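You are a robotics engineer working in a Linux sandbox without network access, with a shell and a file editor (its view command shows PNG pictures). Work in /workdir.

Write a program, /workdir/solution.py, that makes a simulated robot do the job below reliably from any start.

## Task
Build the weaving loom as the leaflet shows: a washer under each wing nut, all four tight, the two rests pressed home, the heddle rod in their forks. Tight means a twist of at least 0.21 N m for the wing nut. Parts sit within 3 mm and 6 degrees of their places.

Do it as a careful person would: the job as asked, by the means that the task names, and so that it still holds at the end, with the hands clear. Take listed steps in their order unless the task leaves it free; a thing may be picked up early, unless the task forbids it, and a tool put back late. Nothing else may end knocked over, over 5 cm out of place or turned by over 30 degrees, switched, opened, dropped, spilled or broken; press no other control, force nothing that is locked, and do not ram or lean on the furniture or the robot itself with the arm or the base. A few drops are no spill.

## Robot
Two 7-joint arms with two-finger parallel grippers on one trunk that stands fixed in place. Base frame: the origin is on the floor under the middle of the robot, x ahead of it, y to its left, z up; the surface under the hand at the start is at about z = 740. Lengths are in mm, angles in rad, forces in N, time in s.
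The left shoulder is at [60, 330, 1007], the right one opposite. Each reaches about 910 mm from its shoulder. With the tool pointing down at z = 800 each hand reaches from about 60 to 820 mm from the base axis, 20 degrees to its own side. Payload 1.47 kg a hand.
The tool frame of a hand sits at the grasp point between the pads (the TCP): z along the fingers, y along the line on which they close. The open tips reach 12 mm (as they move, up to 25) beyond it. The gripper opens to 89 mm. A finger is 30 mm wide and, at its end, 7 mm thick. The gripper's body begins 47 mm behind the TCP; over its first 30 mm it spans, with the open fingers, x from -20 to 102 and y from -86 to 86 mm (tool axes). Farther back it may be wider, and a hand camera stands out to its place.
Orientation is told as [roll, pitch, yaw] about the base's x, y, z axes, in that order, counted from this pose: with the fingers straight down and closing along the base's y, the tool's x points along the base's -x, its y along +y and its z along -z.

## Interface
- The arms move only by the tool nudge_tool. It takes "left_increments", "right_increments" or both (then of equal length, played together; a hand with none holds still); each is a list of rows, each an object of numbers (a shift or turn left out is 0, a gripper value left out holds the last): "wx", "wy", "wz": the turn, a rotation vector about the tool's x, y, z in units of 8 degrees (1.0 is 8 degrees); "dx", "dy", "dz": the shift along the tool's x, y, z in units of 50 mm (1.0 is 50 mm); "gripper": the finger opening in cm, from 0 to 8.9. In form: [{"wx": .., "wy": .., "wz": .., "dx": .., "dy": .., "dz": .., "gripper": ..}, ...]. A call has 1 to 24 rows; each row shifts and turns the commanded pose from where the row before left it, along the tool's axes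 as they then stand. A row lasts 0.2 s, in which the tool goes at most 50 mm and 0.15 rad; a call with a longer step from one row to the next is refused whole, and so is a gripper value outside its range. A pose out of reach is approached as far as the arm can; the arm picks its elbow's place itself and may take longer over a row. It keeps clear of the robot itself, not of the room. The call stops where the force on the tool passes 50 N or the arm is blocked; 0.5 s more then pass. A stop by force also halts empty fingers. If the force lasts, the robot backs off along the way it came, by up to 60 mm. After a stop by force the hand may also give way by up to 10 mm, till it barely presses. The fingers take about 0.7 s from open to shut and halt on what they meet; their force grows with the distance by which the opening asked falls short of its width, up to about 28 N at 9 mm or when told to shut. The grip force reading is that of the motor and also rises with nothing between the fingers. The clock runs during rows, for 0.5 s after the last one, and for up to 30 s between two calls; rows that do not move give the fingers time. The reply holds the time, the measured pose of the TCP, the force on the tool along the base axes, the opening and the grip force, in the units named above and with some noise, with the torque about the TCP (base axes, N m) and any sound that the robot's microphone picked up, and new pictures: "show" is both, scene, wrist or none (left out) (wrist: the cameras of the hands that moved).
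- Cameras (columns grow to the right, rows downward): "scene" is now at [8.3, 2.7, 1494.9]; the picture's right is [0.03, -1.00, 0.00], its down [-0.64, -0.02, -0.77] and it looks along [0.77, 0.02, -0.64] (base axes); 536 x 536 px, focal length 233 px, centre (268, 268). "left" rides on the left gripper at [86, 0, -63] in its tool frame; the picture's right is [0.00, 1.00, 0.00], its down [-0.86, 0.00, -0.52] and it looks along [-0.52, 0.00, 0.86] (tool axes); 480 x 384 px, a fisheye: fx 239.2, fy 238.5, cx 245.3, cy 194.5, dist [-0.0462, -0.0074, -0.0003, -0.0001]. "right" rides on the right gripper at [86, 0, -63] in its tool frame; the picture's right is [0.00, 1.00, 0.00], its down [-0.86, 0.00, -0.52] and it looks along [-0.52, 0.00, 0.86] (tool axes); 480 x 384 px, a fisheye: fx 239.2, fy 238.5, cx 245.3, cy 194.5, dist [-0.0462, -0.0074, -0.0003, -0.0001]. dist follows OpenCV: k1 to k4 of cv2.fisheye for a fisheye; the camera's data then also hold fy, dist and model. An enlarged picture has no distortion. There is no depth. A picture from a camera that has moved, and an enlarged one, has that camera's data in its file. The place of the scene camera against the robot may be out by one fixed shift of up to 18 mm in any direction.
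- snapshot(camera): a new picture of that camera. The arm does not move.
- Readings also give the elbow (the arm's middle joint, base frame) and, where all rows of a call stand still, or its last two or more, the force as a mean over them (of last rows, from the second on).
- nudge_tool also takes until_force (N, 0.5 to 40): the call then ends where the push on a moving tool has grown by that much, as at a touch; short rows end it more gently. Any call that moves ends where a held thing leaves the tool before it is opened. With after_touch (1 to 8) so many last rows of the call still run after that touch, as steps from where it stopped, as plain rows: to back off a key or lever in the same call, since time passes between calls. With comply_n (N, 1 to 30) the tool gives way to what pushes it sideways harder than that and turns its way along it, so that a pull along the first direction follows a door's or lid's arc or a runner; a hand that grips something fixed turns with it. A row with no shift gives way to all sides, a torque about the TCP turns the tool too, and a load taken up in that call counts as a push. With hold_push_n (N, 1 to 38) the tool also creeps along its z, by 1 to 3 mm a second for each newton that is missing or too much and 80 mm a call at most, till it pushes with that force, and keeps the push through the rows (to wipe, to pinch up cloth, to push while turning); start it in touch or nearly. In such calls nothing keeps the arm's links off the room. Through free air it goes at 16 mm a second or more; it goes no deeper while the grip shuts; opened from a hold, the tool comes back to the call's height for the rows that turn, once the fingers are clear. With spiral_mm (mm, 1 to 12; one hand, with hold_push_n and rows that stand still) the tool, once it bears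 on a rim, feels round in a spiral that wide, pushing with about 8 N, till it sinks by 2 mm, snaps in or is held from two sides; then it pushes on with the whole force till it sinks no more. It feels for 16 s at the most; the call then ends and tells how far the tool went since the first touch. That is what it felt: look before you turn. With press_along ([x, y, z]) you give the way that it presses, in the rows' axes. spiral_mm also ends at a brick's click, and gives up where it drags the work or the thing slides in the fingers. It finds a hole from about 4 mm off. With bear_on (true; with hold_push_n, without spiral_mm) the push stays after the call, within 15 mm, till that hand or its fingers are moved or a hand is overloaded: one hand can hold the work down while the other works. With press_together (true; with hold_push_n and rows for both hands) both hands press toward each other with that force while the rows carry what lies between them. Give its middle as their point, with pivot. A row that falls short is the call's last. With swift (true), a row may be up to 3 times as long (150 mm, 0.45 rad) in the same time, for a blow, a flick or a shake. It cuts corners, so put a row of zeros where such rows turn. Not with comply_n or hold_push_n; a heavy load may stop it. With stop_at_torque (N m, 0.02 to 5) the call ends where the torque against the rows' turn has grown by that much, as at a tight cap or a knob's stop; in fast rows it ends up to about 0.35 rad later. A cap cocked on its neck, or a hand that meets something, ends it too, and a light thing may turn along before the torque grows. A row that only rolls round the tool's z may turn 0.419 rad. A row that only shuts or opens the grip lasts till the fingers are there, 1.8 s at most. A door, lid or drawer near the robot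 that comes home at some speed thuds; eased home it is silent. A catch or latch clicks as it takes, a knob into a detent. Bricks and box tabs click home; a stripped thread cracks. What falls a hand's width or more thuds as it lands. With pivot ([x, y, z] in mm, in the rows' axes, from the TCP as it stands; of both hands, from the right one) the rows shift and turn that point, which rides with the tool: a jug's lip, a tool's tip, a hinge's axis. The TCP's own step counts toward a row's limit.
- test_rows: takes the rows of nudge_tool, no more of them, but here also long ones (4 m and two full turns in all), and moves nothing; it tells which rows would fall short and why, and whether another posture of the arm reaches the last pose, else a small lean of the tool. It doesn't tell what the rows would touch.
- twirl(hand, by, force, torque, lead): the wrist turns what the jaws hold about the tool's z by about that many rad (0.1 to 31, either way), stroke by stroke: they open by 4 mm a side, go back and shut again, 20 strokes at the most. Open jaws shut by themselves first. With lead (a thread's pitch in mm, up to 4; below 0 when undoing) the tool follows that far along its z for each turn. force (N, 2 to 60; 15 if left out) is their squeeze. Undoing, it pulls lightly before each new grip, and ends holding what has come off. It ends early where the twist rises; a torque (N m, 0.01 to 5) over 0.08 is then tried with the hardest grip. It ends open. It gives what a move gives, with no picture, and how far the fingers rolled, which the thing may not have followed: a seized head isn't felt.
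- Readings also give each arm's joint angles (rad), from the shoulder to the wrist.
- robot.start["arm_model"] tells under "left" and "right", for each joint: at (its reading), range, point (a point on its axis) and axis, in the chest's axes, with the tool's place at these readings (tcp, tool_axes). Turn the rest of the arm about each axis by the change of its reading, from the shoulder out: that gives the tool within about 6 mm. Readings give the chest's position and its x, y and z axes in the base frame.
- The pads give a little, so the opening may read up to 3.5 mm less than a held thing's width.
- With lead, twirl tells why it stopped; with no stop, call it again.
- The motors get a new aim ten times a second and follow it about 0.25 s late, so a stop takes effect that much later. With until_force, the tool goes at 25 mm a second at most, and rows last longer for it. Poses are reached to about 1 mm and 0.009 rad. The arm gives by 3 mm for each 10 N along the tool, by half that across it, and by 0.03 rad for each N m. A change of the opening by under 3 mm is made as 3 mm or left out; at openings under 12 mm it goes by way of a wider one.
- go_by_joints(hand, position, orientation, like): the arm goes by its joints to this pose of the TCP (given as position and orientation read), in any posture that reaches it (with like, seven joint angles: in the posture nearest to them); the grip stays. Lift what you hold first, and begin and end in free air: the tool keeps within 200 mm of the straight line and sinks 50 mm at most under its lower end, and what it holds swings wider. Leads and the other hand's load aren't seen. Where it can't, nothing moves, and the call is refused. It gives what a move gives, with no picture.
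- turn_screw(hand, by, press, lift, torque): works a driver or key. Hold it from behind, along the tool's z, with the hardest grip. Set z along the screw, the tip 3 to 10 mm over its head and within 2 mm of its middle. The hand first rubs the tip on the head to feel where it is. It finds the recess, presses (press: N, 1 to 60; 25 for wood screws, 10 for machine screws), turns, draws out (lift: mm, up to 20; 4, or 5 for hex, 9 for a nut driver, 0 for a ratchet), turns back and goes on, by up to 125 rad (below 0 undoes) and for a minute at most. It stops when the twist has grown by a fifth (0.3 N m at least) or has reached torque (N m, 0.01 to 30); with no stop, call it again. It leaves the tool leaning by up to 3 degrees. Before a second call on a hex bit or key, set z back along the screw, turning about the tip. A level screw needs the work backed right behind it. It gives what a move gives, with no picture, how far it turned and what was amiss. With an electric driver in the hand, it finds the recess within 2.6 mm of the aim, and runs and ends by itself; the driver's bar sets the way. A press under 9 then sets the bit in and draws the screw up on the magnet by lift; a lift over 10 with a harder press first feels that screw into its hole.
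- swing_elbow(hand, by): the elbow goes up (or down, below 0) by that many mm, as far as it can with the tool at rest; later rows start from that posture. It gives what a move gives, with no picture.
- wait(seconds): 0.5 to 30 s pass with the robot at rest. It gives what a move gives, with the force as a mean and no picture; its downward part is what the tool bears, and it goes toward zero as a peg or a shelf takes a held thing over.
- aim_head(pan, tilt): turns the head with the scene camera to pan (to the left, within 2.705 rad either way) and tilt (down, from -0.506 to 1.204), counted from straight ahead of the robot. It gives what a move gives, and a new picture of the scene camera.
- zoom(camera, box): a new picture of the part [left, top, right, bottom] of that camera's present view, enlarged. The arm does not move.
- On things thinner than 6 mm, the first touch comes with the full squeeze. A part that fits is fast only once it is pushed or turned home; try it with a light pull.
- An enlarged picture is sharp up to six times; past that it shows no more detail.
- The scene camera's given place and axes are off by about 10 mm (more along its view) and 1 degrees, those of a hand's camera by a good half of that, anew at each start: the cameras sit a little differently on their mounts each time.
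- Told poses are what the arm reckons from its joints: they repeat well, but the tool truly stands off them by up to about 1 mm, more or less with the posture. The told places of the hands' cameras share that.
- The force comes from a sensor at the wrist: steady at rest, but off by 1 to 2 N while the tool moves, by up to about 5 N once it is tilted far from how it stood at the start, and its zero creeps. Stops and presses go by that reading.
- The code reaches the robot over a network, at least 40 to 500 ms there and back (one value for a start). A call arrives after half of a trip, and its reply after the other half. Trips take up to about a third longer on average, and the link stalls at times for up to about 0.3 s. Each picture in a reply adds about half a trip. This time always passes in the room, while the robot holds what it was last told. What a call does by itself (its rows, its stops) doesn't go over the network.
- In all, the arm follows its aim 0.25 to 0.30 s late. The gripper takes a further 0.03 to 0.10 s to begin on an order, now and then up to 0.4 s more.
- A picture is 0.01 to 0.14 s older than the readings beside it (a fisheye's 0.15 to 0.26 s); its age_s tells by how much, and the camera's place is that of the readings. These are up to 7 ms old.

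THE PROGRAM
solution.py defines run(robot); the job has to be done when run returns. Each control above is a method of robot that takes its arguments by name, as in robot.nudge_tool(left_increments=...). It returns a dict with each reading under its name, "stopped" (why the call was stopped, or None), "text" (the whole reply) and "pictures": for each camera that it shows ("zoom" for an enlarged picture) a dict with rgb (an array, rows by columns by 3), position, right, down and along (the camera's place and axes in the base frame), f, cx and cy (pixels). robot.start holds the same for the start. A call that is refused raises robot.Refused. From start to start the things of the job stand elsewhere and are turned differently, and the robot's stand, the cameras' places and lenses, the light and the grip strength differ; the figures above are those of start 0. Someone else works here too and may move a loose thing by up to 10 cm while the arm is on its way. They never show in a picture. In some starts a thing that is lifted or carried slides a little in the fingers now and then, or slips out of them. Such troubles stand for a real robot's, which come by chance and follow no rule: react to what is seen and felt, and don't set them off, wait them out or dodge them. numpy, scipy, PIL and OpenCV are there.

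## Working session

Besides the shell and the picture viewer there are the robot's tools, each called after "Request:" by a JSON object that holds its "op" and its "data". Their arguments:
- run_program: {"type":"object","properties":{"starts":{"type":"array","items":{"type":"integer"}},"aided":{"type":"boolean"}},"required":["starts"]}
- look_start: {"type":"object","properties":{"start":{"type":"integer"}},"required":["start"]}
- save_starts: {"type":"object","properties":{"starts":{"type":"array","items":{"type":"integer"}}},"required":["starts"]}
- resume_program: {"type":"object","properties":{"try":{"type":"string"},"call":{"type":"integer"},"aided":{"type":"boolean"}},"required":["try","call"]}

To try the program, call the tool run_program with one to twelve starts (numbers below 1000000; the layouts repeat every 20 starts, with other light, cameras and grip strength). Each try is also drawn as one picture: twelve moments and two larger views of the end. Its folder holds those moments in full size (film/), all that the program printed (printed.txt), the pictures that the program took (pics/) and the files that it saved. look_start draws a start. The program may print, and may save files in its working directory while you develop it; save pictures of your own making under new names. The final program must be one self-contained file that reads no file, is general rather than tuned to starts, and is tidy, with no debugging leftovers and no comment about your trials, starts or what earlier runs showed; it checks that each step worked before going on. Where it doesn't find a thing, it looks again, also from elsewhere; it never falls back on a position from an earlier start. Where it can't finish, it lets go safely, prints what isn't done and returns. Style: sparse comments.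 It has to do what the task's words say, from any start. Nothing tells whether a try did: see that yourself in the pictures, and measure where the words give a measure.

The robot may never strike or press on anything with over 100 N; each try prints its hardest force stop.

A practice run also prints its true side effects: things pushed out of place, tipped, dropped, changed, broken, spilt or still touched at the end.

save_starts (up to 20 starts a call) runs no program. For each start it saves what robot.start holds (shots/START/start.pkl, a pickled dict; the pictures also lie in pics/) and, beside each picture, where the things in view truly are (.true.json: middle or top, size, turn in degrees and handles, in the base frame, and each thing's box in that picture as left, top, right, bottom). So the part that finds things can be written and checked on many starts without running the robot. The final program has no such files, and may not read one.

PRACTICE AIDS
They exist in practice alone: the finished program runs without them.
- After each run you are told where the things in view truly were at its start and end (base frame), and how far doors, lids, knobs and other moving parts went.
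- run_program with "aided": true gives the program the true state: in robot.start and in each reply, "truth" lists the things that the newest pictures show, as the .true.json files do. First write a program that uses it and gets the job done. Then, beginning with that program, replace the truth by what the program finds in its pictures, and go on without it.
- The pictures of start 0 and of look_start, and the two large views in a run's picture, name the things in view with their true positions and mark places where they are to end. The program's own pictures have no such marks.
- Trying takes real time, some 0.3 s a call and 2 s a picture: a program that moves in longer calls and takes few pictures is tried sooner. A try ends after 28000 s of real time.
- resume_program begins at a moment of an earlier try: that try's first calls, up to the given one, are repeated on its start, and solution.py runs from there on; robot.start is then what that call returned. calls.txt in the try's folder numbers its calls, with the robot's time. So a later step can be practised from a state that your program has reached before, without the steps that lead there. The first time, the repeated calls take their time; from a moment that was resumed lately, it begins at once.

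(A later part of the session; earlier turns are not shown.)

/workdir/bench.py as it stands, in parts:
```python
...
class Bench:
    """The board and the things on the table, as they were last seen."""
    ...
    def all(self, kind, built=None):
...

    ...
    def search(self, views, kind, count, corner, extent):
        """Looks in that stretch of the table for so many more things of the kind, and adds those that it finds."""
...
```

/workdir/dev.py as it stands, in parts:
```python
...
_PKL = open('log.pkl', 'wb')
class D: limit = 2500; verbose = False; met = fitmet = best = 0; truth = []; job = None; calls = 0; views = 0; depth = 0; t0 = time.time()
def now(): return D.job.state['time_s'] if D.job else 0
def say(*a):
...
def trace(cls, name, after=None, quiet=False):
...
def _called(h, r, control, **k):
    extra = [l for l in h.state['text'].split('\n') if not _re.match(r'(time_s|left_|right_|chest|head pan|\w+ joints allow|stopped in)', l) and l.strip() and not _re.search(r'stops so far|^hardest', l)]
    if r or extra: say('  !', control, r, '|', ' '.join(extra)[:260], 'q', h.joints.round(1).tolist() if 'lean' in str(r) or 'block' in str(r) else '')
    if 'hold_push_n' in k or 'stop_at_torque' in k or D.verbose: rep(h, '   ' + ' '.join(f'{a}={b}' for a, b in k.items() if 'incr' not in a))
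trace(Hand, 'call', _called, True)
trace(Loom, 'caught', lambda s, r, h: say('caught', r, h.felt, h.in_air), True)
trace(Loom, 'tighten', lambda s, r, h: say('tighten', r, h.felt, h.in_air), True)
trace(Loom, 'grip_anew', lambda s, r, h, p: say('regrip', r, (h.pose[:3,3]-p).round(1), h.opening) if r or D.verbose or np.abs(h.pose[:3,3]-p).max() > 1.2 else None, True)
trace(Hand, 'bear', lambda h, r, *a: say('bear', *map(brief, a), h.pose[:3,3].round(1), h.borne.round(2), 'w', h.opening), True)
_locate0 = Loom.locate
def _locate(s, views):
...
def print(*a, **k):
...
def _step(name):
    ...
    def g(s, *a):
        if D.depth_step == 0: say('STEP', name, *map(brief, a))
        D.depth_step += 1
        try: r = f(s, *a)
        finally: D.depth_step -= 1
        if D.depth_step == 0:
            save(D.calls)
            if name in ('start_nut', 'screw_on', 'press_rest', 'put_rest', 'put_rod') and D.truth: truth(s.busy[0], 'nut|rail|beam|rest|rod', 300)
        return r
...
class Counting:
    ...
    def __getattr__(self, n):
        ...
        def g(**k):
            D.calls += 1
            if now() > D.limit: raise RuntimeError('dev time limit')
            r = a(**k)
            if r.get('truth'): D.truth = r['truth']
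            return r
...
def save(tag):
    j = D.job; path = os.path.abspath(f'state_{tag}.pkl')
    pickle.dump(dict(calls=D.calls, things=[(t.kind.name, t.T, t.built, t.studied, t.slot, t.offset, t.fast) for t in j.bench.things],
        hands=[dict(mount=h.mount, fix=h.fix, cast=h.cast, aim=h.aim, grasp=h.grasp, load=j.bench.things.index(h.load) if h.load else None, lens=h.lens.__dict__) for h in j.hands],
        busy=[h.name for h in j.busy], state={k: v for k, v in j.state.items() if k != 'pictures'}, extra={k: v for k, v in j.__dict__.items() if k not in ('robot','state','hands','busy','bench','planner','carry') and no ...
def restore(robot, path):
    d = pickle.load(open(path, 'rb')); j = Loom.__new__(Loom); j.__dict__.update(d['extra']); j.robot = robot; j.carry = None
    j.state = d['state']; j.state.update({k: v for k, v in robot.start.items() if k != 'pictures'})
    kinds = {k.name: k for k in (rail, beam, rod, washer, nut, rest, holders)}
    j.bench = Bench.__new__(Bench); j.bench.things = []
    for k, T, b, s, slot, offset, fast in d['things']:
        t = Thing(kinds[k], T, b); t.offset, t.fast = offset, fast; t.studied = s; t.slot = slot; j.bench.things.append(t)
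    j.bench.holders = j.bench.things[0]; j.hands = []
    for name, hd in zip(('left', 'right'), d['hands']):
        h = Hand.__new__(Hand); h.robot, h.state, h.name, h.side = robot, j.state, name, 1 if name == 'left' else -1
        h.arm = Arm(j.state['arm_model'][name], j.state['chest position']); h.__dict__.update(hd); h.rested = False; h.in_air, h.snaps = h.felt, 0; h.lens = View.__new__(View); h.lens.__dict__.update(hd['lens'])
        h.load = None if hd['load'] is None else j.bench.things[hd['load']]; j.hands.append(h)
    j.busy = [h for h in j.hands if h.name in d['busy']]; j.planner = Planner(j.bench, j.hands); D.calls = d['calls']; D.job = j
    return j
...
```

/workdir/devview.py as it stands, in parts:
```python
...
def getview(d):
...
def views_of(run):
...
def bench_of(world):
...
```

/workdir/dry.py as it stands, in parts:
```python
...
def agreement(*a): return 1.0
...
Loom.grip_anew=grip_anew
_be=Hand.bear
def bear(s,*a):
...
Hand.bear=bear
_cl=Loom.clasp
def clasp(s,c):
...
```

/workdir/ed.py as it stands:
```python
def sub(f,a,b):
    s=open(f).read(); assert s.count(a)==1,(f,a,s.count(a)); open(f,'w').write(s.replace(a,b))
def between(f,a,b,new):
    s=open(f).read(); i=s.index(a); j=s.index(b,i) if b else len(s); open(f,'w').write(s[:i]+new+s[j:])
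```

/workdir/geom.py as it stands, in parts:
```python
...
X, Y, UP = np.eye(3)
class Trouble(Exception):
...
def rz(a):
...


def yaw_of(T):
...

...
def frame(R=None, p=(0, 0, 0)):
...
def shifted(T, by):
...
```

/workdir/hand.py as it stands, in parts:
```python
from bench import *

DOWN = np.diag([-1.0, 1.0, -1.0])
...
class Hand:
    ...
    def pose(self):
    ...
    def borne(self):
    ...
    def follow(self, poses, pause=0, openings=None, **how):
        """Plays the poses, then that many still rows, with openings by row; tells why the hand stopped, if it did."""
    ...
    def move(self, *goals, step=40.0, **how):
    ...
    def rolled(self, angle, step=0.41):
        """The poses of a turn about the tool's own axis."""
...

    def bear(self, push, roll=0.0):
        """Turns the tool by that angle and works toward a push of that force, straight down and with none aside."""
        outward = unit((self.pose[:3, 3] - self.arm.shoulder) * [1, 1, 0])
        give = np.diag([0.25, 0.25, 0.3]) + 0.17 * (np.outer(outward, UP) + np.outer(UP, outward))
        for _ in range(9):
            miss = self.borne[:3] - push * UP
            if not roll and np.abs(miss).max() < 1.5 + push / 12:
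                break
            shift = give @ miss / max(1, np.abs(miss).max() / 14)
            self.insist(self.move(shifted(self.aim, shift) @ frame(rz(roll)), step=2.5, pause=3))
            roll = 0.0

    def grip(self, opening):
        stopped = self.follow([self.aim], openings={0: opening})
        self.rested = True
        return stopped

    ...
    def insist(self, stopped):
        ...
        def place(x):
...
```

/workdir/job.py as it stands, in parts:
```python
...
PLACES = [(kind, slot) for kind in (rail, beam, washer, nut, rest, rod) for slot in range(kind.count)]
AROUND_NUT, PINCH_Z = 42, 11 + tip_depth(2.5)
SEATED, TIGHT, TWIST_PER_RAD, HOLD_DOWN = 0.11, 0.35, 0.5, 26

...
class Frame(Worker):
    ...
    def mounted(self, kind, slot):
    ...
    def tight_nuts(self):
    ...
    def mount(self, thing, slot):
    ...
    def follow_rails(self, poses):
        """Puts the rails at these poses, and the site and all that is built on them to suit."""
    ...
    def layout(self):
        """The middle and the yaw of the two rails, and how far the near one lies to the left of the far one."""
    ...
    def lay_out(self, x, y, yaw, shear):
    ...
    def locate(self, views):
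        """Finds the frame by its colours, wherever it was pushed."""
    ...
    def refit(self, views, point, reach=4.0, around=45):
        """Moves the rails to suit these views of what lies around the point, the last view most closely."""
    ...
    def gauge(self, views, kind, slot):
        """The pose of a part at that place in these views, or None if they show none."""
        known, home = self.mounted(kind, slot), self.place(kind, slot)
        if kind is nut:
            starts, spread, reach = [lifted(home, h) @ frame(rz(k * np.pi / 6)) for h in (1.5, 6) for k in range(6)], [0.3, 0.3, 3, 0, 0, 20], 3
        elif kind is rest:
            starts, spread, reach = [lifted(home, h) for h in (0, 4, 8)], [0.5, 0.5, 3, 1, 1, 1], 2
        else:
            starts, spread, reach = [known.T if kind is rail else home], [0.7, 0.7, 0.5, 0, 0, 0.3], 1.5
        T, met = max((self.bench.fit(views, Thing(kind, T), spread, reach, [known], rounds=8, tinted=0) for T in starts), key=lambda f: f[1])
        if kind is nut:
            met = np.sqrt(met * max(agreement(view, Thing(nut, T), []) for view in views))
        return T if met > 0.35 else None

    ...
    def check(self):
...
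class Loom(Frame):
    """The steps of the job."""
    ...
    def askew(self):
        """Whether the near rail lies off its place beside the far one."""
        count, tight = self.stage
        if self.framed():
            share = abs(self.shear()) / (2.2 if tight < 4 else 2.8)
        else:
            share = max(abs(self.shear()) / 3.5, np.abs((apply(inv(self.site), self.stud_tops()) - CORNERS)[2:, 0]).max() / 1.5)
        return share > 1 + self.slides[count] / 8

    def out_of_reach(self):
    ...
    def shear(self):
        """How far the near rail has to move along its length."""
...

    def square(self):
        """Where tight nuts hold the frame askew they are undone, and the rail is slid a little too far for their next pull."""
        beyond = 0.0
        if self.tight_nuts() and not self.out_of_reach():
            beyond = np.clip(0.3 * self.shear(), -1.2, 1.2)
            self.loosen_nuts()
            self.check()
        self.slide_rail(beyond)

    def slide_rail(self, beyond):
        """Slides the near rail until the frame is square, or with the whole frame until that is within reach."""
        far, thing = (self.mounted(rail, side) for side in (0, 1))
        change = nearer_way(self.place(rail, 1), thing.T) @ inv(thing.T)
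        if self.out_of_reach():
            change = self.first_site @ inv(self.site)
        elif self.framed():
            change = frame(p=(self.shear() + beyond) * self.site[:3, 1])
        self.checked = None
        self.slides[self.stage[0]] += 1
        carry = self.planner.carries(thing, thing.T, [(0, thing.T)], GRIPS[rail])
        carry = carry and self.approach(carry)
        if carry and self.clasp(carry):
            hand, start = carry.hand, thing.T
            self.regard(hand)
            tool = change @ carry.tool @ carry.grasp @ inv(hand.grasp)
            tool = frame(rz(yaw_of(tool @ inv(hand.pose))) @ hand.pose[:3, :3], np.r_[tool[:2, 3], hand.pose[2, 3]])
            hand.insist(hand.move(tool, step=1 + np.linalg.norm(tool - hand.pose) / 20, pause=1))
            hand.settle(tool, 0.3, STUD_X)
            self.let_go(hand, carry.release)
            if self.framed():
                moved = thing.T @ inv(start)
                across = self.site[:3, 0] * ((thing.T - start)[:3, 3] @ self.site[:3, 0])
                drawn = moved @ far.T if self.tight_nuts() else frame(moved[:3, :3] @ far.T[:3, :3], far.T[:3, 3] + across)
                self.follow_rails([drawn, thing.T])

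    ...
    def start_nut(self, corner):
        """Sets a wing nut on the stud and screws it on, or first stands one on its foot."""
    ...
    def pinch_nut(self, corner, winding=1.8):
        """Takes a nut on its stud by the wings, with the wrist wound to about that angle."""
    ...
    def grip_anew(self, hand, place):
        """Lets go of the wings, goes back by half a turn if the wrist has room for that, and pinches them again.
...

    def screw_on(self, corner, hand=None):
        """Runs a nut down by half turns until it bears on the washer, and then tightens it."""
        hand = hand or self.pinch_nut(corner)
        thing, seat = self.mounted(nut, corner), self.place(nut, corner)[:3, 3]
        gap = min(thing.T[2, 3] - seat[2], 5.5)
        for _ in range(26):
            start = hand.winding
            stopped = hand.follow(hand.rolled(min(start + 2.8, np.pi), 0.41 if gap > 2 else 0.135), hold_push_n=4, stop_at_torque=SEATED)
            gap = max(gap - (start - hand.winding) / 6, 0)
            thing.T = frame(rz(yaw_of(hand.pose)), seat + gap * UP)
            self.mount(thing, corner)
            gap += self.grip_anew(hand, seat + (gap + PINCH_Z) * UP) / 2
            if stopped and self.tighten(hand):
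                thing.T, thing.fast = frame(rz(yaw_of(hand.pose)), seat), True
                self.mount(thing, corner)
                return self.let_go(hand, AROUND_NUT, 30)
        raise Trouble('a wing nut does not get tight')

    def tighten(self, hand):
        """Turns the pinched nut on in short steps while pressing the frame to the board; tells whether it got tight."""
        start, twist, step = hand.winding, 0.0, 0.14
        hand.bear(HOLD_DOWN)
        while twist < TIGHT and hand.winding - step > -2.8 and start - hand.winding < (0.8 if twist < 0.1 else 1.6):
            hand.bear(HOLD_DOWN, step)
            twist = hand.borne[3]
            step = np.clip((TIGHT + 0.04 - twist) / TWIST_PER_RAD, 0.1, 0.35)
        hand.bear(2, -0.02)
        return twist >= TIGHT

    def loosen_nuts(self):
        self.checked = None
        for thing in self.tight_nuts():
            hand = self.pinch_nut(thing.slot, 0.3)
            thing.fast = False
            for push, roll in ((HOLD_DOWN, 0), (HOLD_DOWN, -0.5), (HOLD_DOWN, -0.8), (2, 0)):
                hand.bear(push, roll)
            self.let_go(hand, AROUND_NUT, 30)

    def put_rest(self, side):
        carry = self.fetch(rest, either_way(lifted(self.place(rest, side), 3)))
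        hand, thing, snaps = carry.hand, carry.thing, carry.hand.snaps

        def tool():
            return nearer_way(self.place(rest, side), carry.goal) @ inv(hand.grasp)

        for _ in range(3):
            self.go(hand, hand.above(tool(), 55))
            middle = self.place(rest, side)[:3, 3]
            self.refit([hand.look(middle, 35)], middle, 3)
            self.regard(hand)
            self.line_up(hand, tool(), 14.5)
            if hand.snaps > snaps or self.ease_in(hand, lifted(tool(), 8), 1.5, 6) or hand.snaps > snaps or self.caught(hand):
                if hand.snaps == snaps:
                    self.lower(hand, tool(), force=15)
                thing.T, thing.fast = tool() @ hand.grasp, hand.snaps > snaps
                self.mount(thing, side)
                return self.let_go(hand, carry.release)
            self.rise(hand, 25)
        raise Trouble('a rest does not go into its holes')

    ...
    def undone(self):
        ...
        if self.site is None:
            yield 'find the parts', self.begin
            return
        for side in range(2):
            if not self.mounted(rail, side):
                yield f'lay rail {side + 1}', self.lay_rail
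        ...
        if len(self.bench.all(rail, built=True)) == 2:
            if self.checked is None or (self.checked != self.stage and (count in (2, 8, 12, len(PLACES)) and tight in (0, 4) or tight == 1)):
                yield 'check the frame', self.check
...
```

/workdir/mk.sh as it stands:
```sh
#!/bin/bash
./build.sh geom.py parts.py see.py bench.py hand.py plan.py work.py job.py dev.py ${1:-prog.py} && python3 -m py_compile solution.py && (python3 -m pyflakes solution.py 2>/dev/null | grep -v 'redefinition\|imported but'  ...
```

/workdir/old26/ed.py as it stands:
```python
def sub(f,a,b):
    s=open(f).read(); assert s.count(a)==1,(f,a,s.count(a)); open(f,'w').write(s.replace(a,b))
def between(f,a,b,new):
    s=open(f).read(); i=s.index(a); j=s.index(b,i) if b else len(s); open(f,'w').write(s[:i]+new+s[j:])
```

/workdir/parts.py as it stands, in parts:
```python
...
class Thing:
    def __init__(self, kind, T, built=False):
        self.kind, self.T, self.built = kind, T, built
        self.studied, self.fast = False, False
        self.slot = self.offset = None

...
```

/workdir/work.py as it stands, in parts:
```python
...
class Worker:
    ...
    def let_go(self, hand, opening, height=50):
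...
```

```bash
cd /workdir; cat > t_loc.py <<'E'
from devview import *
import job,glob,time,re
from job import *
np.set_printoptions(precision=1,suppress=True,linewidth=200)
M=[0]; _f=job.fit
def f(*a,**k):
    r=_f(*a,**k); M.append(round(r[1],2)); return r
job.fit=f
def loom_of(world):
    j=Loom.__new__(Loom); j.bench=b=bench_of([(k,T.copy(),bu) for k,T,bu in world]); j.site=np.eye(4)
    for t in b.things[1:]:
        if t.built: t.slot,t.offset,t.fast=t.built; t.built=True
    b.things=[t for t in b.things if t.built]
    if len(b.all(rail))==2: j.follow_rails([j.mounted(rail,s).T for s in (0,1)])
    return j
if __name__=='__main__':
  rng=np.random.default_rng(1)
  for run in sorted(glob.glob('runs/'+sys.argv[1]+'*')):
    L=open(run+'/dev.log').read().split('\n'); ids=[int(re.search(r'refit v(\d+)',L[i+1])[1]) for i,l in enumerate(L[:-1]) if l.endswith('survey') and 'refit v' in L[i+1]]
    if not ids: continue
    V,W=views_of(run); out=[]
    for i in ids[:3]+ids[3:][-2:]:
        views=[getview(V[k]) for k in range(i,i+18)]; j=loom_of(V[i]['world']); old=j.layout()
        after=[w for w in W if w['id']>=i+18 and w['why']=='refit' and w['id']<=i+24]; ref=loom_of(after[-1]['world']).layout()
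        j.lay_out(*(old+rng.normal(size=4)*[40,40,0.12,3])); t=time.process_time(); M[:]=[]
        try:
            j.locate(views); a=j.layout(); t=time.process_time()-t; j.refit(views,j.site[:3,3],4,200); k=[1,1,57.3,1]
            out.append(f'v{i} moved {((ref-old)*k).round()} loc {(a-ref)*k} fit {(j.layout()-ref)*k} {M} {t:.1f}s')
        except Lost as e: out.append(f'v{i} {e} {M}')
    print(run[-3:],*out,sep='\n   ')
E
timeout 550 python3 t_loc.py 026 | sed -E 's/ +/ /g; s/\[ /[/g'
```

```text
220
 v82 moved [-1. -1. -0. -0.] loc [1.4 -0.5 0.3 0.2] fit [1.2 -0.5 0.1 0.6] [np.float64(0.93)] 1.9s
 v105 moved [0. 0. -0. -0.] loc [0.8 -2.1 0.3 2.1] fit [0.7 -1.2 0.1 1.1] [np.float64(0.8)] 1.6s
 v150 moved [-0. 1. -0. 0.] loc [0.5 -1.6 0.1 0.9] fit [0.6 -0.8 0.1 0.6] [np.float64(0.96)] 1.6s
 v320 moved [-0. 0. 0. 0.] loc [0.7 -0.9 0.1 4. ] fit [1.3 -1.3 0.1 0.7] [np.float64(0.78)] 1.6s
 v354 moved [0. -0. -0. -0.] loc [0.4 -0.8 0.7 2.2] fit [0.4 -0.4 0.3 0.8] [np.float64(0.96)] 1.6s
222
 v113 moved [0. 1. 0. -0.] loc [1. -1. -0.4 -1.6] fit [-0.3 -1.1 0.1 0.5] [np.float64(0.94)] 1.9s
 v139 moved [0. -0. -0. -0.] loc [0.4 -0.7 -0.2 -1.5] fit [-0.1 -0.5 -0. -0.1] [np.float64(0.88)] 1.9s
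 v165 moved [-0. -0. -0. 1.] loc [-0.3 -0.7 -0.1 -1.3] fit [0.1 -0.6 0.1 -0.3] [np.float64(0.91)] 1.6s
 v255 moved [-0. 0. -0. 0.] loc [0.2 -0.6 0. 0.1] fit [0.1 -0.9 0.1 0.4] [np.float64(0.92)] 2.0s
 v285 moved [-0. -0. -0. -1.] loc [0.7 -0.5 -0. 1.3] fit [-0.4 -1. 0.2 1.5] [np.float64(0.92)] 1.9s
223
 v166 moved [42. -25. 18. 0.] loc [-0.3 -0.7 0. -0.6] fit [-0.7 -0.4 -0.1 -0.9] [np.float64(0.95)] 1.9s
 v196 moved [-1. 1. 0. -3.] loc [-4. -1.3 0.1 -1.4] fit [-4.1 -0.4 -0.2 -0.4] [np.float64(0.95)] 1.6s
 v218 moved [-1. 0. -0. -0.] loc [-3.1 -0.6 -0.3 0.3] fit [-4.5 -0.7 -0.2 -0.4] [np.float64(0.85)] 1.8s
 v492 moved [0. 0. 0. -0.] loc [-15.9 -0.3 -0.5 -0.3] fit [-16. -0.2 0. 0.5] [np.float64(0.95)] 1.6s
 v514 moved [-1. -0. -0. -1.] loc [-15.8 -0.5 0.2 -0.3] fit [-16.2 -0.6 0. 0.6] [np.float64(0.83)] 1.9s
226
 v131 moved [-1. -1. -0. -1.] loc [1.8 0.2 0.5 1.7] fit [2.7 0.3 0.1 0.9] [np.float64(0.87)] 1.6s
 v174 moved [0. -0. -0. -1.] loc [0.3 -0.1 0.6 2. ] fit [1.9 -0.2 -0.1 0.2] [np.float64(0.92)] 1.7s
 v211 moved [-1. -0. 0. 1.] loc [0.5 0.3 0.8 0.2] fit [-0.2 0.1 -0. 0.1] [np.float64(0.79)] 2.3s
 v287 moved [-0. -0. -0. -1.] loc [0.8 0.4 0.5 0.4] fit [0.1 0.1 0.2 0.9] [np.float64(0.78)] 2.1s
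 v315 moved [0. -0. 0. 1.] loc [1. -0.1 0.4 1.7] fit [2.4 0.1 -0.1 -0.3] [np.float64(0.88)] 2.2s
227
 v121 moved [0. -1. 0. -1.] loc [-0.3 -1.2 -0. 1.8] fit [-1. -0.6 -0.2 0.1] [np.float64(0.91)] 2.0s
 v149 moved [-1. -0. 0. 1.] loc [-1. -0.9 -0. 0.7] fit [-0.3 -0.3 -0.2 -0.4] [np.float64(0.89)] 2.0s
 v177 moved [0. -0. -0. -0.] loc [-1.4 -0.4 0. -0.8] fit [-0.7 -0.2 -0.1 -0. ] [np.float64(0.97)] 1.9s
 v247 moved [-0. -1. 0. -1.] loc [-0.5 -0.5 0.2 0.8] fit [-0.4 -0.1 -0. 0.8] [np.float64(0.9)] 1.9s
 v281 moved [1. -0. 0. 0.] loc [-1.1 -0. -0.5 -1.8] fit [-0.9 -0.1 -0.2 -0.3] [np.float64(0.97)] 2.1s
228
 v131 moved [-0. 0. -0. -1.] loc [-0.4 -0.1 0.5 1.3] fit [0.7 -0.5 -0. -0.2] [np.float64(0.96)] 1.6s
 v173 moved [0. -0. -0. 0.] loc [-0.7 -0.3 0. 0.7] fit [0.7 -0.4 -0.1 -0.1] [np.float64(0.92)] 1.9s
 v218 moved [16. 7. -7. 0.] loc [-0. -0.3 0.2 3.6] fit [-0.3 -0.1 -0. 0.8] [np.float64(0.77)] 2.0s
 v261 moved [-4. -2. -4. 0.] loc [0.5 -0.5 0.2 0.1] fit [1. -0.2 -0.1 -0.1] [np.float64(0.97)] 2.0s
 v303 moved [-1. 0. 0. -1.] loc [0.2 -0.5 0.2 3.7] fit [0.9 -0.2 -0.1 1.2] [np.float64(0.96)] 1.8s
231
 v125 moved [0. 1. -0. -0.] loc [-0.8 -1.2 0.3 -0.2] fit [0.5 0.1 -0.1 0.1] [np.float64(0.79)] 1.4s
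 v177 moved [0. 0. -0. -0.] loc [-0.2 -1. 0.1 0.3] fit [0.3 -0.2 0.1 0.1] [np.float64(0.94)] 1.5s
 v211 moved [-0. 0. 0. -0.] loc [0.6 -0.1 -0.1 -0.6] fit [1.9 -0. -0. 0.4] [np.float64(0.89)] 1.5s
 v298 moved [-0. -0. -0. -0.] loc [0.4 -0.7 -0.2 -0.8] fit [1.4 -0. 0. 0.6] [np.float64(0.89)] 1.5s
 v342 moved [0. -0. 0. 0.] loc [-0.7 -0.6 0.3 -0.2] fit [0.6 0.2 -0. 0.3] [np.float64(0.87)] 1.4s
232
 v106 moved [0. 0. 0. 0.] loc [0.1 -1.1 0.3 1.4] fit [0.6 -1.5 -0. 0.5] [np.float64(0.86)] 1.9s
 v155 moved [-0. -1. -0. -0.] loc [-0.3 -0.2 -0.5 -3.8] fit [-1.8 -0.2 -0.1 -0.5] [np.float64(0.92)] 1.6s
 v197 moved [0. 0. 0. 0.] loc [-0.1 -0.6 -0.5 -1.9] fit [-0.2 -0.7 -0.3 -1. ] [np.float64(0.85)] 1.8s
 v435 the frame is not in sight []
 v453 the frame is not in sight []
235
 v115 moved [0. -0. 0. 0.] loc [0.5 -1.5 0.2 -0.1] fit [1.5 0.2 -0.1 -0.4] [np.float64(0.91)] 1.5s
 v183 moved [-1. 0. -0. -0.] loc [1. -0.1 0.6 2. ] fit [2.3 -0.1 0. -0.2] [np.float64(0.93)] 1.5s
 v211 moved [22. -15. 9. -1.] loc [0.5 -0.3 0.3 2.2] fit [0.1 -0.3 0.2 1.7] [np.float64(0.81)] 1.6s
 v404 moved [16. -16. 8. 1.] loc [0.7 -1. 0.7 2.8] fit [2. -0.2 0. 0. ] [np.float64(0.92)] 1.7s
 v438 moved [-1. 1. -0. -0.] loc [1.3 0.5 0.5 2.9] fit [2.4 -0.4 0.1 0.6] [np.float64(0.89)] 1.9s
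237
 v147 moved [-0. 0. -0. -0.] loc [0.6 -1. 0. -0. ] fit [-0.1 -1.3 0.1 0.1] [np.float64(0.78)] 1.7s
 v177 moved [0. -0. 0. -0.] loc [0.5 1. -0.4 -5.6] fit [-1. 0.6 0. 0.6] [np.float64(0.79)] 1.5s
 v216 moved [1. -0. -0. 1.] loc [-0.1 -1. -0.3 -1.3] fit [0. -0.5 -0.1 -0.3] [np.float64(0.93)] 1.6s
 v630 the frame is not in sight []
 v648 the frame is not in sight []
238
 v122 moved [0. -2. 1. 1.] loc [0.1 0.5 -0.3 0. ] fit [-0.2 0.7 -0.4 -0.3] [np.float64(0.85)] 1.5s
 v154 moved [-1. 1. -0. -0.] loc [-0.8 -2.8 -0.2 -1.3] fit [0.3 -1.5 0. -0.1] [np.float64(0.77)] 1.9s
 v178 moved [-2. 1. 1. 0.] loc [-0.4 -0.8 0.3 2.8] fit [-0.6 -0.9 -0. 0.1] [np.float64(0.69), np.float64(0.78)] 2.0s
 v238 moved [-6. -8. -4. 1.] loc [-0.4 0.8 -0.8 -2.4] fit [-0.7 0.5 -0.5 -1.5] [np.float64(0.86)] 2.0s
```

```bash
cd /workdir; cat > t_gauge.py <<'E'
from t_loc import *
A=[]; _a=job.agreement
def ag(*a):
    r=_a(*a); A.append(r); return r
job.agreement=ag
B=[]; _g=Bench.fit
def g(*a,**k):
    r=_g(*a,**k); B.append(r[1]); return r
Bench.fit=g
for run in sorted(glob.glob('runs/026_start2[23][2378]')):
    L=open(run+'/dev.log').read().split('\n'); ids=[]
    for i,l in enumerate(L):
        m=re.search(r'audit \[.*built (\d+)',l)
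        if m and 8<=int(m[1])<=12:
            ids.append(next(int(re.search(r'refit v(\d+)',k)[1]) for k in L[i::-1] if 'refit v' in k))
    V,W=views_of(run); out=[]
    for i in ids[1::3][:4]:
        w=[w for w in W if w['id']>=i+4 and w['why']=='refit'][0]; views=[getview(V[k]) for k in range(i,w['id'])]; j=loom_of(w['world']); o=[]
        for s in range(4):
            A[:]=[]; B[:]=[]; T=j.gauge(views,nut,s); o.append(f"{'M' if j.mounted(nut,s) else '-'}{max(B):.2f}/{max(A):.2f}"+('' if T is None else f'={(T-j.place(nut,s))[2,3]:.0f}'))
        out.append(f'v{i} '+' '.join(o))
    print(run[-3:],*out,sep='\n   ')
E
timeout 550 python3 t_gauge.py
```

```text
222
   v131 M0.56/0.49=4 -0.07/0.00 -0.07/0.00 -0.08/0.00
   v213 -0.54/0.48=4 -0.07/0.00 -0.08/0.00 -0.09/0.00
   v273 -0.53/0.44=5 -0.08/0.00 -0.09/0.00 -0.10/0.00
223
   v156 M0.55/0.45=-0 -0.18/0.00 -0.05/0.00 -0.19/0.00
   v286 M0.83/0.61=-0 -0.17/0.00 -0.05/0.00 -0.18/0.00
   v320 M0.55/0.43=-0 -0.19/0.00 -0.07/0.00 -0.16/0.00
227
   v100 -0.08/0.00 -0.06/0.00 -0.07/0.00 -0.17/0.00
   v195 -0.55/0.49=3 -0.07/0.00 -0.07/0.00 -0.06/0.00
   v273 -0.57/0.50=4 -0.06/0.00 -0.06/0.00 -0.06/0.00
228
   v100 -0.09/0.00 -0.07/0.00 -0.08/0.00 -0.07/0.00
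   v149 -0.88/0.63=0 -0.08/0.00 -0.07/0.00 -0.11/0.00
   v191 M0.82/0.63=1 -0.08/0.00 -0.08/0.00 -0.08/0.00
   v290 M0.84/0.60=0 M0.88/0.64=-0 M0.73/0.59=-0 M0.86/0.61=-0
232
   v124 -0.14/0.00 -0.17/0.00 -0.07/0.00 -0.15/0.00
   v173 -0.94/0.63=0 -0.06/0.00 -0.06/0.00 -0.06/0.00
   v193 M0.53/0.43=-0 -0.06/0.00 -0.07/0.00 -0.07/0.00
237
   v165 -0.12/0.00 -0.19/0.00 -0.07/0.00 -0.18/0.00
   v266 M0.72/0.68=5 -0.11/0.00 -0.07/0.00 -0.19/0.00
   v346 M0.75/0.68=2 -0.08/0.00 -0.10/0.00 -0.09/0.00
   v380 -0.54/0.43=-1 -0.18/0.00 -0.10/0.00 -0.10/0.00
238
   v140 M0.56/0.48=5 -0.09/0.00 -0.07/0.00 -0.07/0.00
   v196 M0.86/0.61=1 -0.08/0.00 -0.10/0.00 -0.08/0.00
   v267 M0.51/0.37=-0 M0.54/0.38=-0 M0.52/0.41=1 M0.58/0.42=1
```

```bash
cd /workdir; python3 - <<'E'
from ed import *
sub('job.py','''            met = np.sqrt(met * max(agreement(view, Thing(nut, T), []) for view in views))''','''            met = 1.3 * np.sqrt(met * max(agreement(view, Thing(nut, T), []) for view in views))''')
E
cat > prog_r.py <<'E'

def main(robot):
    j = restore(robot, '/workdir/runs/026_start228/state_396.pkl'); D.verbose = True
    j.start_nut(0); D.verbose = False
    j.check()
    j.loosen_nuts()
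    j.check()
    j.screw_on(0)
    j.check()
E
./mk.sh prog_r.py; ls runs/026_start228/state_39*
```

```text
runs/026_start228/state_396.pkl
```

Request:
{"op": "resume_program", "data": {"try": "026_start228", "call": 396, "aided": true}}

```text
start 228: the program ran to its end; ended at 899 s after 184 calls; force stops 0; side effects: none; picture: runs/027_start228/film.png
truly, at the start (base frame, mm): loom rail middle [647.0, 184.0, 773.0], turned 171.0 degrees; warp beam middle [609.0, 285.0, 761.0], turned 0.0 degrees; warp beam middle [580.0, 398.0, 761.0], turned 176.0 degrees; steel washer middle [519.0, -225.0, 758.0], turned -90.0 degrees; steel washer middle [579.0, -225.0, 758.0], turned -90.0 degrees; steel washer middle [639.0, -225.0, 758.0], turned -90.0 degrees; steel washer middle [699.0, -225.0, 758.0], turned -90.0 degrees; heddle rod middle [629.0, -167.0, 760.0], turned -90.0 degrees; heddle rest middle [657.0, -353.0, 776.0], turned 86.0 degrees; heddle rest middle [698.0, -386.0, 757.0], turned -47.0 degrees; wing nut middle [605.0, -385.0, 754.0], turned -9.0 degrees; wing nut middle [696.0, -328.0, 755.0], turned 107.0 degrees; wing nut middle [741.0, -341.0, 754.0], turned 156.0 degrees; wing nut middle [507.0, -430.0, 747.0], turned -141.0 degrees; loom rail middle [468.0, 23.0, 773.0], turned 160.0 degrees; work board middle [639.0, 20.0, 751.0], turned -90.0 degrees
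truly, at the end (base frame, mm): loom rail middle [676.0, 52.0, 773.0], turned -92.0 degrees; warp beam middle [589.0, 173.0, 781.0], turned -1.0 degrees; warp beam middle [580.0, -64.0, 781.0], turned -1.0 degrees; steel washer middle [680.0, 170.0, 786.0], turned -96.0 degrees; steel washer middle [672.0, -66.0, 786.0], turned -86.0 degrees; steel washer middle [489.0, -62.0, 786.0], turned -87.0 degrees; steel washer middle [497.0, 174.0, 786.0], turned -85.0 degrees; heddle rod middle [629.0, -167.0, 760.0], turned -90.0 degrees; heddle rest middle [657.0, -353.0, 776.0], turned 86.0 degrees; heddle rest middle [698.0, -386.0, 757.0], turned -47.0 degrees; wing nut middle [680.0, 170.0, 795.0], turned 71.0 degrees; wing nut middle [695.0, -327.0, 755.0], turned 107.0 degrees; wing nut middle [741.0, -341.0, 754.0], turned 156.0 degrees; wing nut middle [507.0, -431.0, 747.0], turned -141.0 degrees; loom rail middle [493.0, 56.0, 773.0], turned 88.0 degrees; work board middle [639.0, 20.0, 751.0], turned -90.0 degrees
```

```bash
cd /workdir; ./lg 027_start228 0 9999 200 | grep "bear\|tighten\|regrip\|TRUTH\|audit\|refit\|STEP\|PRINT\|END" | sed -E 's/^ ?([0-9]+)\.[0-9] #[0-9]+/\1/; s/washer [^;]*;//g; s/beam [^;]*;//g' | cut -c1-150; ./lg 027_start228 686 715 170 | sed -E 's/^ ?([0-9]+)\.[0-9] #[0-9]+/\1/'| grep aim | head -24
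```

```text
554 STEP start_nut 0
585 refit v2 [-0.9 -0.8 0.] 0.0 met 0.74
603 regrip 0 [-0.3 0.5 0.3] 2.8
612 regrip 0 [-0.1 -0.1 0.5] 2.8
620 regrip 0 [0.2 -0.2 -0.1] 2.8
629 regrip 0 [-0.3 0.5 -0.1] 2.8
637 regrip 0 [0.1 0.4 0.2] 2.8
645 regrip 0 [0.4 -0. 0.2] 2.8
653 regrip 0 [0.5 -0.2 -0.2] 2.8
661 regrip 0 [-0.4 -0.2 -0.3] 2.8
672 regrip 0 [0.3 -0.4 0.8] 2.8
683 regrip 0 [-0.2 0.6 -0.3] 2.8
696 regrip 0 [-0.1 0.1 0.2] 2.8
707 regrip 0 [0.1 -0.1 0.8] 2.8
719 bear 26 [678.9 170.1 821.8] [3.2 -0.9 22.9 0.02] w 2.8
720 bear 26 0.14 [678.9 170.2 821.7] [0.7 -0.3 23.9 0.22] w 3.2
722 bear 26 0.34 [678.8 170.2 821.5] [3.3 -0.9 22.6 0.4] w 3.2
736 bear 2 -0.02 [680.2 169.9 821.4] [1.4 -0.1 2.6 -0.02] w 2.8
736 tighten True [1.2 -0.2 2.9 -0.02] [-0.2 -0.1 0.3 0.]
739 TRUTH rail [676.0, 52.0, 773.0] y-92.0 t0;   nut [680.0, 170.0, 795.0] y67.0 t0; rail [494.0, 55.0, 773.0] y88.0 t0;
739 STEP check
753 refit v5 [-0.8 1.9 0.] -0.9 met 0.94
753 audit [] built 9 [[0.8, -3.0], [2.1, -3.0]]
763 refit v9 [-0.2 0.3 0.] -0.1 met 0.63
789 bear 26 0 [679.2 171.2 820.9] [1. -0.4 23.5 0.03] w 2.8
791 bear 26 -0.50 [678.6 171.3 820.6] [0.6 -0.9 23.8 -0.14] w 2.8
793 bear 26 -0.80 [678.1 171. 820.5] [-2. -0.3 24.1 -0.06] w 2.8
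808 bear 2 0 [680.2 170.7 821.] [-1.3 1. 3.9 -0.04] w 2.8
811 STEP check
824 refit v11 [0.5 0.1 0.] -0.0 met 0.93
824 audit [] built 9 [[0.8, -3.6], [1.5, -3.6]]
824 STEP screw_on 0
833 refit v15 [-0.6 -0.1 0.] -0.2 met 0.72
863 bear 26 [678.8 171.7 821.2] [3.3 -0.6 22.4 0.03] w 2.8
865 bear 26 0.14 [678.9 171.8 821.2] [2.4 -0.2 24.3 0.16] w 3.2
867 bear 26 0.35 [679.2 171.8 821.] [2.3 -0.8 24.1 0.36] w 3.2
882 bear 2 -0.02 [680.5 171.3 821.] [0.1 -0.6 3. 0.] w 2.8
882 tighten True [-0.2 -0.7 3.7 0.] [-0.3 -0.1 0.7 0.]
885 TRUTH rail [676.0, 52.0, 773.0] y-92.0 t0;   nut [680.0, 170.0, 795.0] y71.0 t0; rail [493.0, 56.0, 773.0] y88.0 t0;
885 STEP check
898 refit v17 [0.7 -0.3 0.] 0.2 met 0.94
898 audit [] built 9 [[0.9, -3.8], [1.8, -3.8]]
898 END real 4549 cpu 21
691 hold_push_n=4 stop_at_torque=0.11 [680.5 169.6 821.4] aim [-0.5 0.3 0.7] w 2.8 F [-1. -0.5 5.] M 0.03 J7 -1.171
694 [679.6 170.5 817.8] aim [0. 0. 0.] w 42.0 F [-0.2 -0.6 0.5] M 0.01 J7 1.7
696 [679.9 170. 821.8] aim [0.1 -0.1 -0.2] w 2.8 F [0.3 -0.4 0.7] M 0.03 J7 1.702
702 hold_push_n=4 stop_at_torque=0.11 [680.1 169.6 821.2] aim [0. 0. 0.] w 2.8 F [-0.6 0.2 1.4] M -0.13 J7 -1.131
705 [680.4 170.2 820.8] aim [-0.4 -0.3 0.6] w 42.0 F [-0.2 -0.1 0.3] M 0.0 J7 1.754
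707 [680.1 169.8 822.2] aim [-0.5 -0.1 -0.2] w 2.8 F [-0.2 -0.2 0.3] M -0.01 J7 1.754
709 [679.9 169.8 822.2] aim [0. 0. 0.] w 2.8 F [1.2 -0.3 4.5] M 0.0 J7 1.756
710 [679.6 169.9 822.2] aim [-1.8 0.5 -4.] w 2.8 F [3.1 -1.3 8.1] M 0.01 J7 1.754
712 [679.3 169.9 821.9] aim [0. 0. 0.] w 2.8 F [3.8 -1.1 12.6] M 0.01 J7 1.756
714 [679.1 169.9 821.9] aim [-1.1 0.3 -3.4] w 2.8 F [3.1 -0.7 16.3] M 0.02 J7 1.754
```

```bash
cd /workdir; ls -l --time-style=full-iso runs/027_start228/ | awk '{print $7,$9}' | cut -c1-8,19- | sort | head -20; ls -l --time-style=full-iso runs/027_start228/pics | awk '{print $7,$9}' | cut -c1-8,19- | sort | awk 'NR%8==2'; ls -l --time-style=full-iso runs/026_start228/state* | awk '{print $7,$9}' | cut -c1-8,38- | sort | tr '\n' ' '; uptime
```

```text
 
00:00:00 calls.txt
00:00:00 film.png
13:44:53 solution.py
13:44:54 printed.txt
14:39:47 state_477.pkl
14:40:22 state_488.pkl
14:50:19 state_533.pkl
14:59:55 state_569.pkl
15:00:41 pics
15:00:42 log.pkl
15:00:44 dev.log
15:00:44 state_580.pkl
15:01:28 film
00:00:00 441_zoom.json
00:00:00 460_zoom.json
00:00:00 537_zoom.json
00:00:00 580_zoom.json
00:00:00 590_zoom.json
00:00:00 632_zoom.json
09:29:37state_48.pkl 09:32:32state_79.pkl 09:34:55state_109.pkl 09:35:26state_120.pkl 09:37:57state_155.pkl 09:39:49state_185.pkl 09:43:59state_218.pkl 09:46:11state_247.pkl 09:48:48state_277.pkl 09:51:14state_307.pkl 09:51:54state_320.pkl 09:55:14state_340.pkl 09:55:48state_351.pkl 09:59:23state_396.pkl 10:26:15state_451.pkl 10:26:56state_462.pkl 10:36:04state_546.pkl 10:36:44state_557.pkl 10:41:27state_578.pkl 10:42:07state_589.pkl 10:49:22state_687.pkl 11:16:15state_743.pkl 11:18:09state_763.pkl 11:43:07state_905.pkl 11:46:08state_946.pkl 12:12:19state_1067.pkl 12:13:14state_1082.pkl 12:17:47state_1112.pkl 12:27:04state_1200.pkl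 12:29:14state_1217.pkl 12:35:36state_1264.pkl 12:36:55state_1273.pkl 12:39:00state_1301.pkl 12:40:01state_1318.pkl  15:06:25 up 16:07,  0 users,  load average: 0.00, 0.00, 0.00
```

```bash
cd /workdir; grep "audit" runs/026_start228/dev.log | sed -n 2,3p; python3 - <<'E'
import re,glob
for f in sorted(glob.glob('runs/026_*/dev.log')):
    out=[];n=None
    for l in open(f):
        if 'STEP start_nut' in l: n=0
        elif 'STEP' in l: n=None
        if n is not None and 'hold_push_n=4' in l: n+=1; J=l.split()[-1]
        if n and 'tighten' in l: out.append(f'{n}({J[:5]}){l.split("tighten ")[1][0]}')
    print(f[14:17],*out)
E
```

```text
 436.2 #320 audit [] built 8 [[0.0, -4.3], [0.4, -4.3]]
 477.6 #351 audit [] built 8 [[0.6, -0.4], [0.1, -0.4]]
220
222
223 12(-0.96)T
224
226 12(-0.89)T
227
228 12(-0.90)T 12(1.079)T 12(-1.02)T 12(-1.00)T
231
232 12(-0.93)T
235 13(1.257)T 12(-1.16)T 13(1.573)T 12(1.134)T
237
238 12(-0.98)T 12(-0.96)T 13(1.501)T
```

```bash
cd /workdir; cat > tmp/e2.py <<'E'
import sys; sys.path.insert(0,'/workdir')
from ed import *
between('hand.py','    def bear(self','    def grip(self','''    def wring(self, push, rolls):
        """Presses straight down with that force while it turns by these angles, and then eases off."""
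        arm = (self.pose[:3, 3] - self.arm.shoulder) * [1, 1, 0] / 640
        give = np.diag([0.3, 0.3, 0.72 * arm @ arm]) + 0.27 * (np.outer(arm, UP) + np.outer(UP, arm))
        sunk, roll = np.zeros(3), 0
        for roll in chain((0, 0), rolls):
            miss = self.borne[:3] - push * UP
            shift = give @ miss / max(1, np.abs(miss).max() / 14)
            self.insist(self.move(shifted(self.aim, shift) @ frame(rz(roll)), step=4, pause=1))
            sunk += shift
        twist = self.borne[3]
        self.move(shifted(self.aim, -sunk) @ frame(rz(-0.06 * twist)), step=5)
        self.aim = self.pose
        return twist

''')
sub('hand.py','from bench import *','from bench import *\nfrom itertools import chain')
sub('hand.py','sunk, roll = np.zeros(3), 0','sunk = np.zeros(3)')
sub('parts.py','self.studied, self.fast = False, False','self.studied = self.snug = self.fast = False')
between('job.py','    def screw_on(self','    def put_rest','''    def screw_on(self, corner, hand=None):
        """Runs a nut down by half turns and tightens it; the first nut is left loose until the frame has been checked."""
        first, hand = hand and not self.tight_nuts(), hand or self.pinch_nut(corner)
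        thing, seat = self.mounted(nut, corner), self.place(nut, corner)[:3, 3]
        gap = min(thing.T[2, 3] - seat[2], 5.5)
        for _ in range(26):
            thing.fast = thing.snug and hand.wring(HOLD_DOWN, self.tightening(hand)) >= TIGHT
            if thing.fast:
                break
            start = hand.winding
            stroke = hand.rolled(min(start + 2.8, np.pi), 0.41 if gap > 1.4 else 0.135)
            thing.snug = bool(hand.follow(stroke, hold_push_n=4, stop_at_torque=SNUG))
            gap = max(gap - (start - hand.winding) / 6, 0)
            thing.T = frame(rz(yaw_of(hand.pose)), seat + gap * UP)
            self.mount(thing, corner)
            if thing.snug and first and gap < 1.4:
                hand.follow(hand.rolled(-0.4, 0.2))
                break
            gap += self.grip_anew(hand, seat + (gap + PINCH_Z) * UP) / 2
        else:
            raise Trouble('a wing nut does not get tight')
        thing.T = frame(rz(yaw_of(hand.pose)), seat)
        self.mount(thing, corner)
        self.let_go(hand, AROUND_NUT, 30)

    def tightening(self, hand):
        """The steps by which the pinched nut is turned on until it is tight, or is found to be loose still."""
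        start, twist = hand.winding, 0.0
        while twist < TIGHT and hand.winding > -2.5 and start - hand.winding < (0.9 if twist < 0.1 else 1.8):
            yield np.clip((TIGHT + 0.04 - twist) / TWIST_PER_RAD, 0.1, 0.4) if twist else 0.2
            twist = hand.borne[3]

    def loosen_nuts(self):
        self.checked = None
        for thing in self.tight_nuts():
            hand = self.pinch_nut(thing.slot, 0.3)
            thing.fast, thing.snug = False, True
            hand.wring(HOLD_DOWN, (-0.3, -0.7))
            self.let_go(hand, AROUND_NUT, 30)

''')
sub('job.py','SEATED, TIGHT','SNUG, TIGHT')
sub('job.py','share = abs(self.shear()) / (2.2 if tight < 4 else 2.8)','share = abs(self.shear()) / (3.5 if count < 9 else {0: 1.6, 4: 2.8}.get(tight, 2.2))')
between('job.py','    def square(self','        """Slides the near','''    def square(self):
        if self.tight_nuts() and not self.out_of_reach():
            self.loosen_nuts()
            self.check()
        self.slide_rail()

    def slide_rail(self):
''')
sub('job.py','(self.shear() + beyond) * self.site','self.shear() * self.site')
sub('job.py','count in (2, 8, 12, len(PLACES))','count in (2, 8, 9, 12, len(PLACES))')
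sub('dev.py',"trace(Loom, 'tighten', lambda s, r, h: say('tighten', r, h.felt, h.in_air), True)\n","")
between('dev.py',"trace(Hand, 'bear'","_locate0","""_wring0 = Hand.wring
def _wring(h, push, rolls):
    notes, p = [], h.pose
    def told():
        for r in rolls:
            notes.append(f'{h.borne.round(2).tolist()} +{r:.2f}'); yield r
        notes.append(str(h.borne.round(2).tolist()))
    try: return _wring0(h, push, told())
    finally: say('wring', h.name[0], p[:3,3].round(), *notes, 'end', h.borne[:3].round(1), (h.pose-p)[:3,3].round(1))
Hand.wring = _wring
""")
sub('dev.py',"if 'hold_push_n' in k or 'stop_at_torque' in k or D.verbose: rep","if 'hold_push_n' in k and (r or 'stop_at_torque' not in k) or D.verbose: rep")
sub('dev.py',"say('STEP', name, *map(brief, a))","say('STEP', name, *map(brief, a), f'r{time.time()-D.t0:.0f}')")
sub('dev.py',"t.slot, t.offset, t.fast) for t in j.bench.things],","t.slot, t.offset, t.fast) for t in j.bench.things], snug=[t.snug for t in j.bench.things],")
sub('dev.py',"    j.bench.holders = j.bench.things[0]; j.hands = []","    for t, s in zip(j.bench.things, d.get('snug', ())): t.snug = s\n    j.bench.holders = j.bench.things[0]; j.hands = []")
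sub('dev.py',"            D.calls += 1\n            if now() > D.limit:","            D.calls += 1\n            if now() > D.limit or time.time() - D.t0 > D.real:")
sub('dev.py',"class D: limit = 2500;","class D: real = 13500; limit = 3200;")
between('dry.py','_be=Hand.bear','_cl=Loom','''_be=Hand.wring
def wring(s,*a):
    D.bearing=1; s.in_air[2]=-a[0]
    try: return _be(s,*a)
    finally: D.bearing=0; s.in_air[2]=0
Hand.wring=wring
''')
E
python3 tmp/e2.py && ./mk.sh && timeout 500 python3 dry.py "[10,15]"; grep "wring\|STEP" tmp/dry/10.log | sed -n '9,30p' | cut -c1-200; grep "BUG\|PRINT" tmp/dry/1[05].log | head
```

```text
left: 
10: t 1257 cpu 53 jumps 100 clasp:21 pushed:1 PRINT:1left: 
15: t 1208 cpu 30 jumps 92 clasp:20 PRINT:1 186.0 #0 STEP put_washer 1 r6
 216.5 #0 STEP put_washer 3 r11
 252.9 #0 STEP check r20
 272.5 #0 STEP start_nut 0 r20
 330.0 #0 STEP start_nut 0 r24
 442.1 #0 STEP check r25
 456.0 #0 STEP screw_on 0 r25
 478.2 #0 wring l [726. 346. 822.] [0.0, 0.0, 26.0, 0.0] +0.20 [0.0, 0.0, 26.0, 0.1] +0.40 [0.0, 0.0, 26.0, 0.3] +0.18 [0.0, 0.0, 26.0, 0.39] end [ 0.  0. 26.] [0. 0. 0.]
 481.8 #0 STEP check r25
 496.4 #0 STEP start_nut 1 r25
 534.6 #0 STEP start_nut 1 r26
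 655.5 #0 wring l [726. 111. 823.] [0.0, 0.0, 26.0, 0.0] +0.20 [0.0, 0.0, 26.0, 0.1] +0.40 [0.0, 0.0, 26.0, 0.3] +0.18 [0.0, 0.0, 26.0, 0.39] end [ 0.  0. 26.] [ 0.  -0.   0.1]
 659.1 #0 STEP start_nut 2 r27
 696.5 #0 STEP start_nut 2 r28
 809.1 #0 wring l [542. 345. 823.] [0.0, 0.0, 26.0, 0.0] +0.20 [0.0, 0.0, 26.0, 0.1] +0.40 [0.0, 0.0, 26.0, 0.3] +0.18 [0.0, 0.0, 26.0, 0.39] end [ 0.  0. 26.] [ 0.  0. -0.]
 812.7 #0 STEP start_nut 3 r28
 879.8 #0 STEP start_nut 3 r41
 998.7 #0 wring r [542. 109. 823.] [0.0, 0.0, 26.0, 0.0] +0.20 [0.0, 0.0, 26.0, 0.1] +0.40 [0.0, 0.0, 26.0, 0.3] +0.18 [0.0, 0.0, 26.0, 0.39] end [ 0.  0. 26.] [0.  0.  0.1]
1002.3 #0 STEP check r41
1024.5 #0 STEP put_rest 0 r41
1103.5 #0 STEP press_rest 0 r51
1122.2 #0 STEP put_rest 1 r51
tmp/dry/10.log:1256.8 #0 PRINT The loom is built. [89.0, 69.0]
tmp/dry/15.log:1208.5 #0 PRINT The loom is built. [89.0, 69.0]
```

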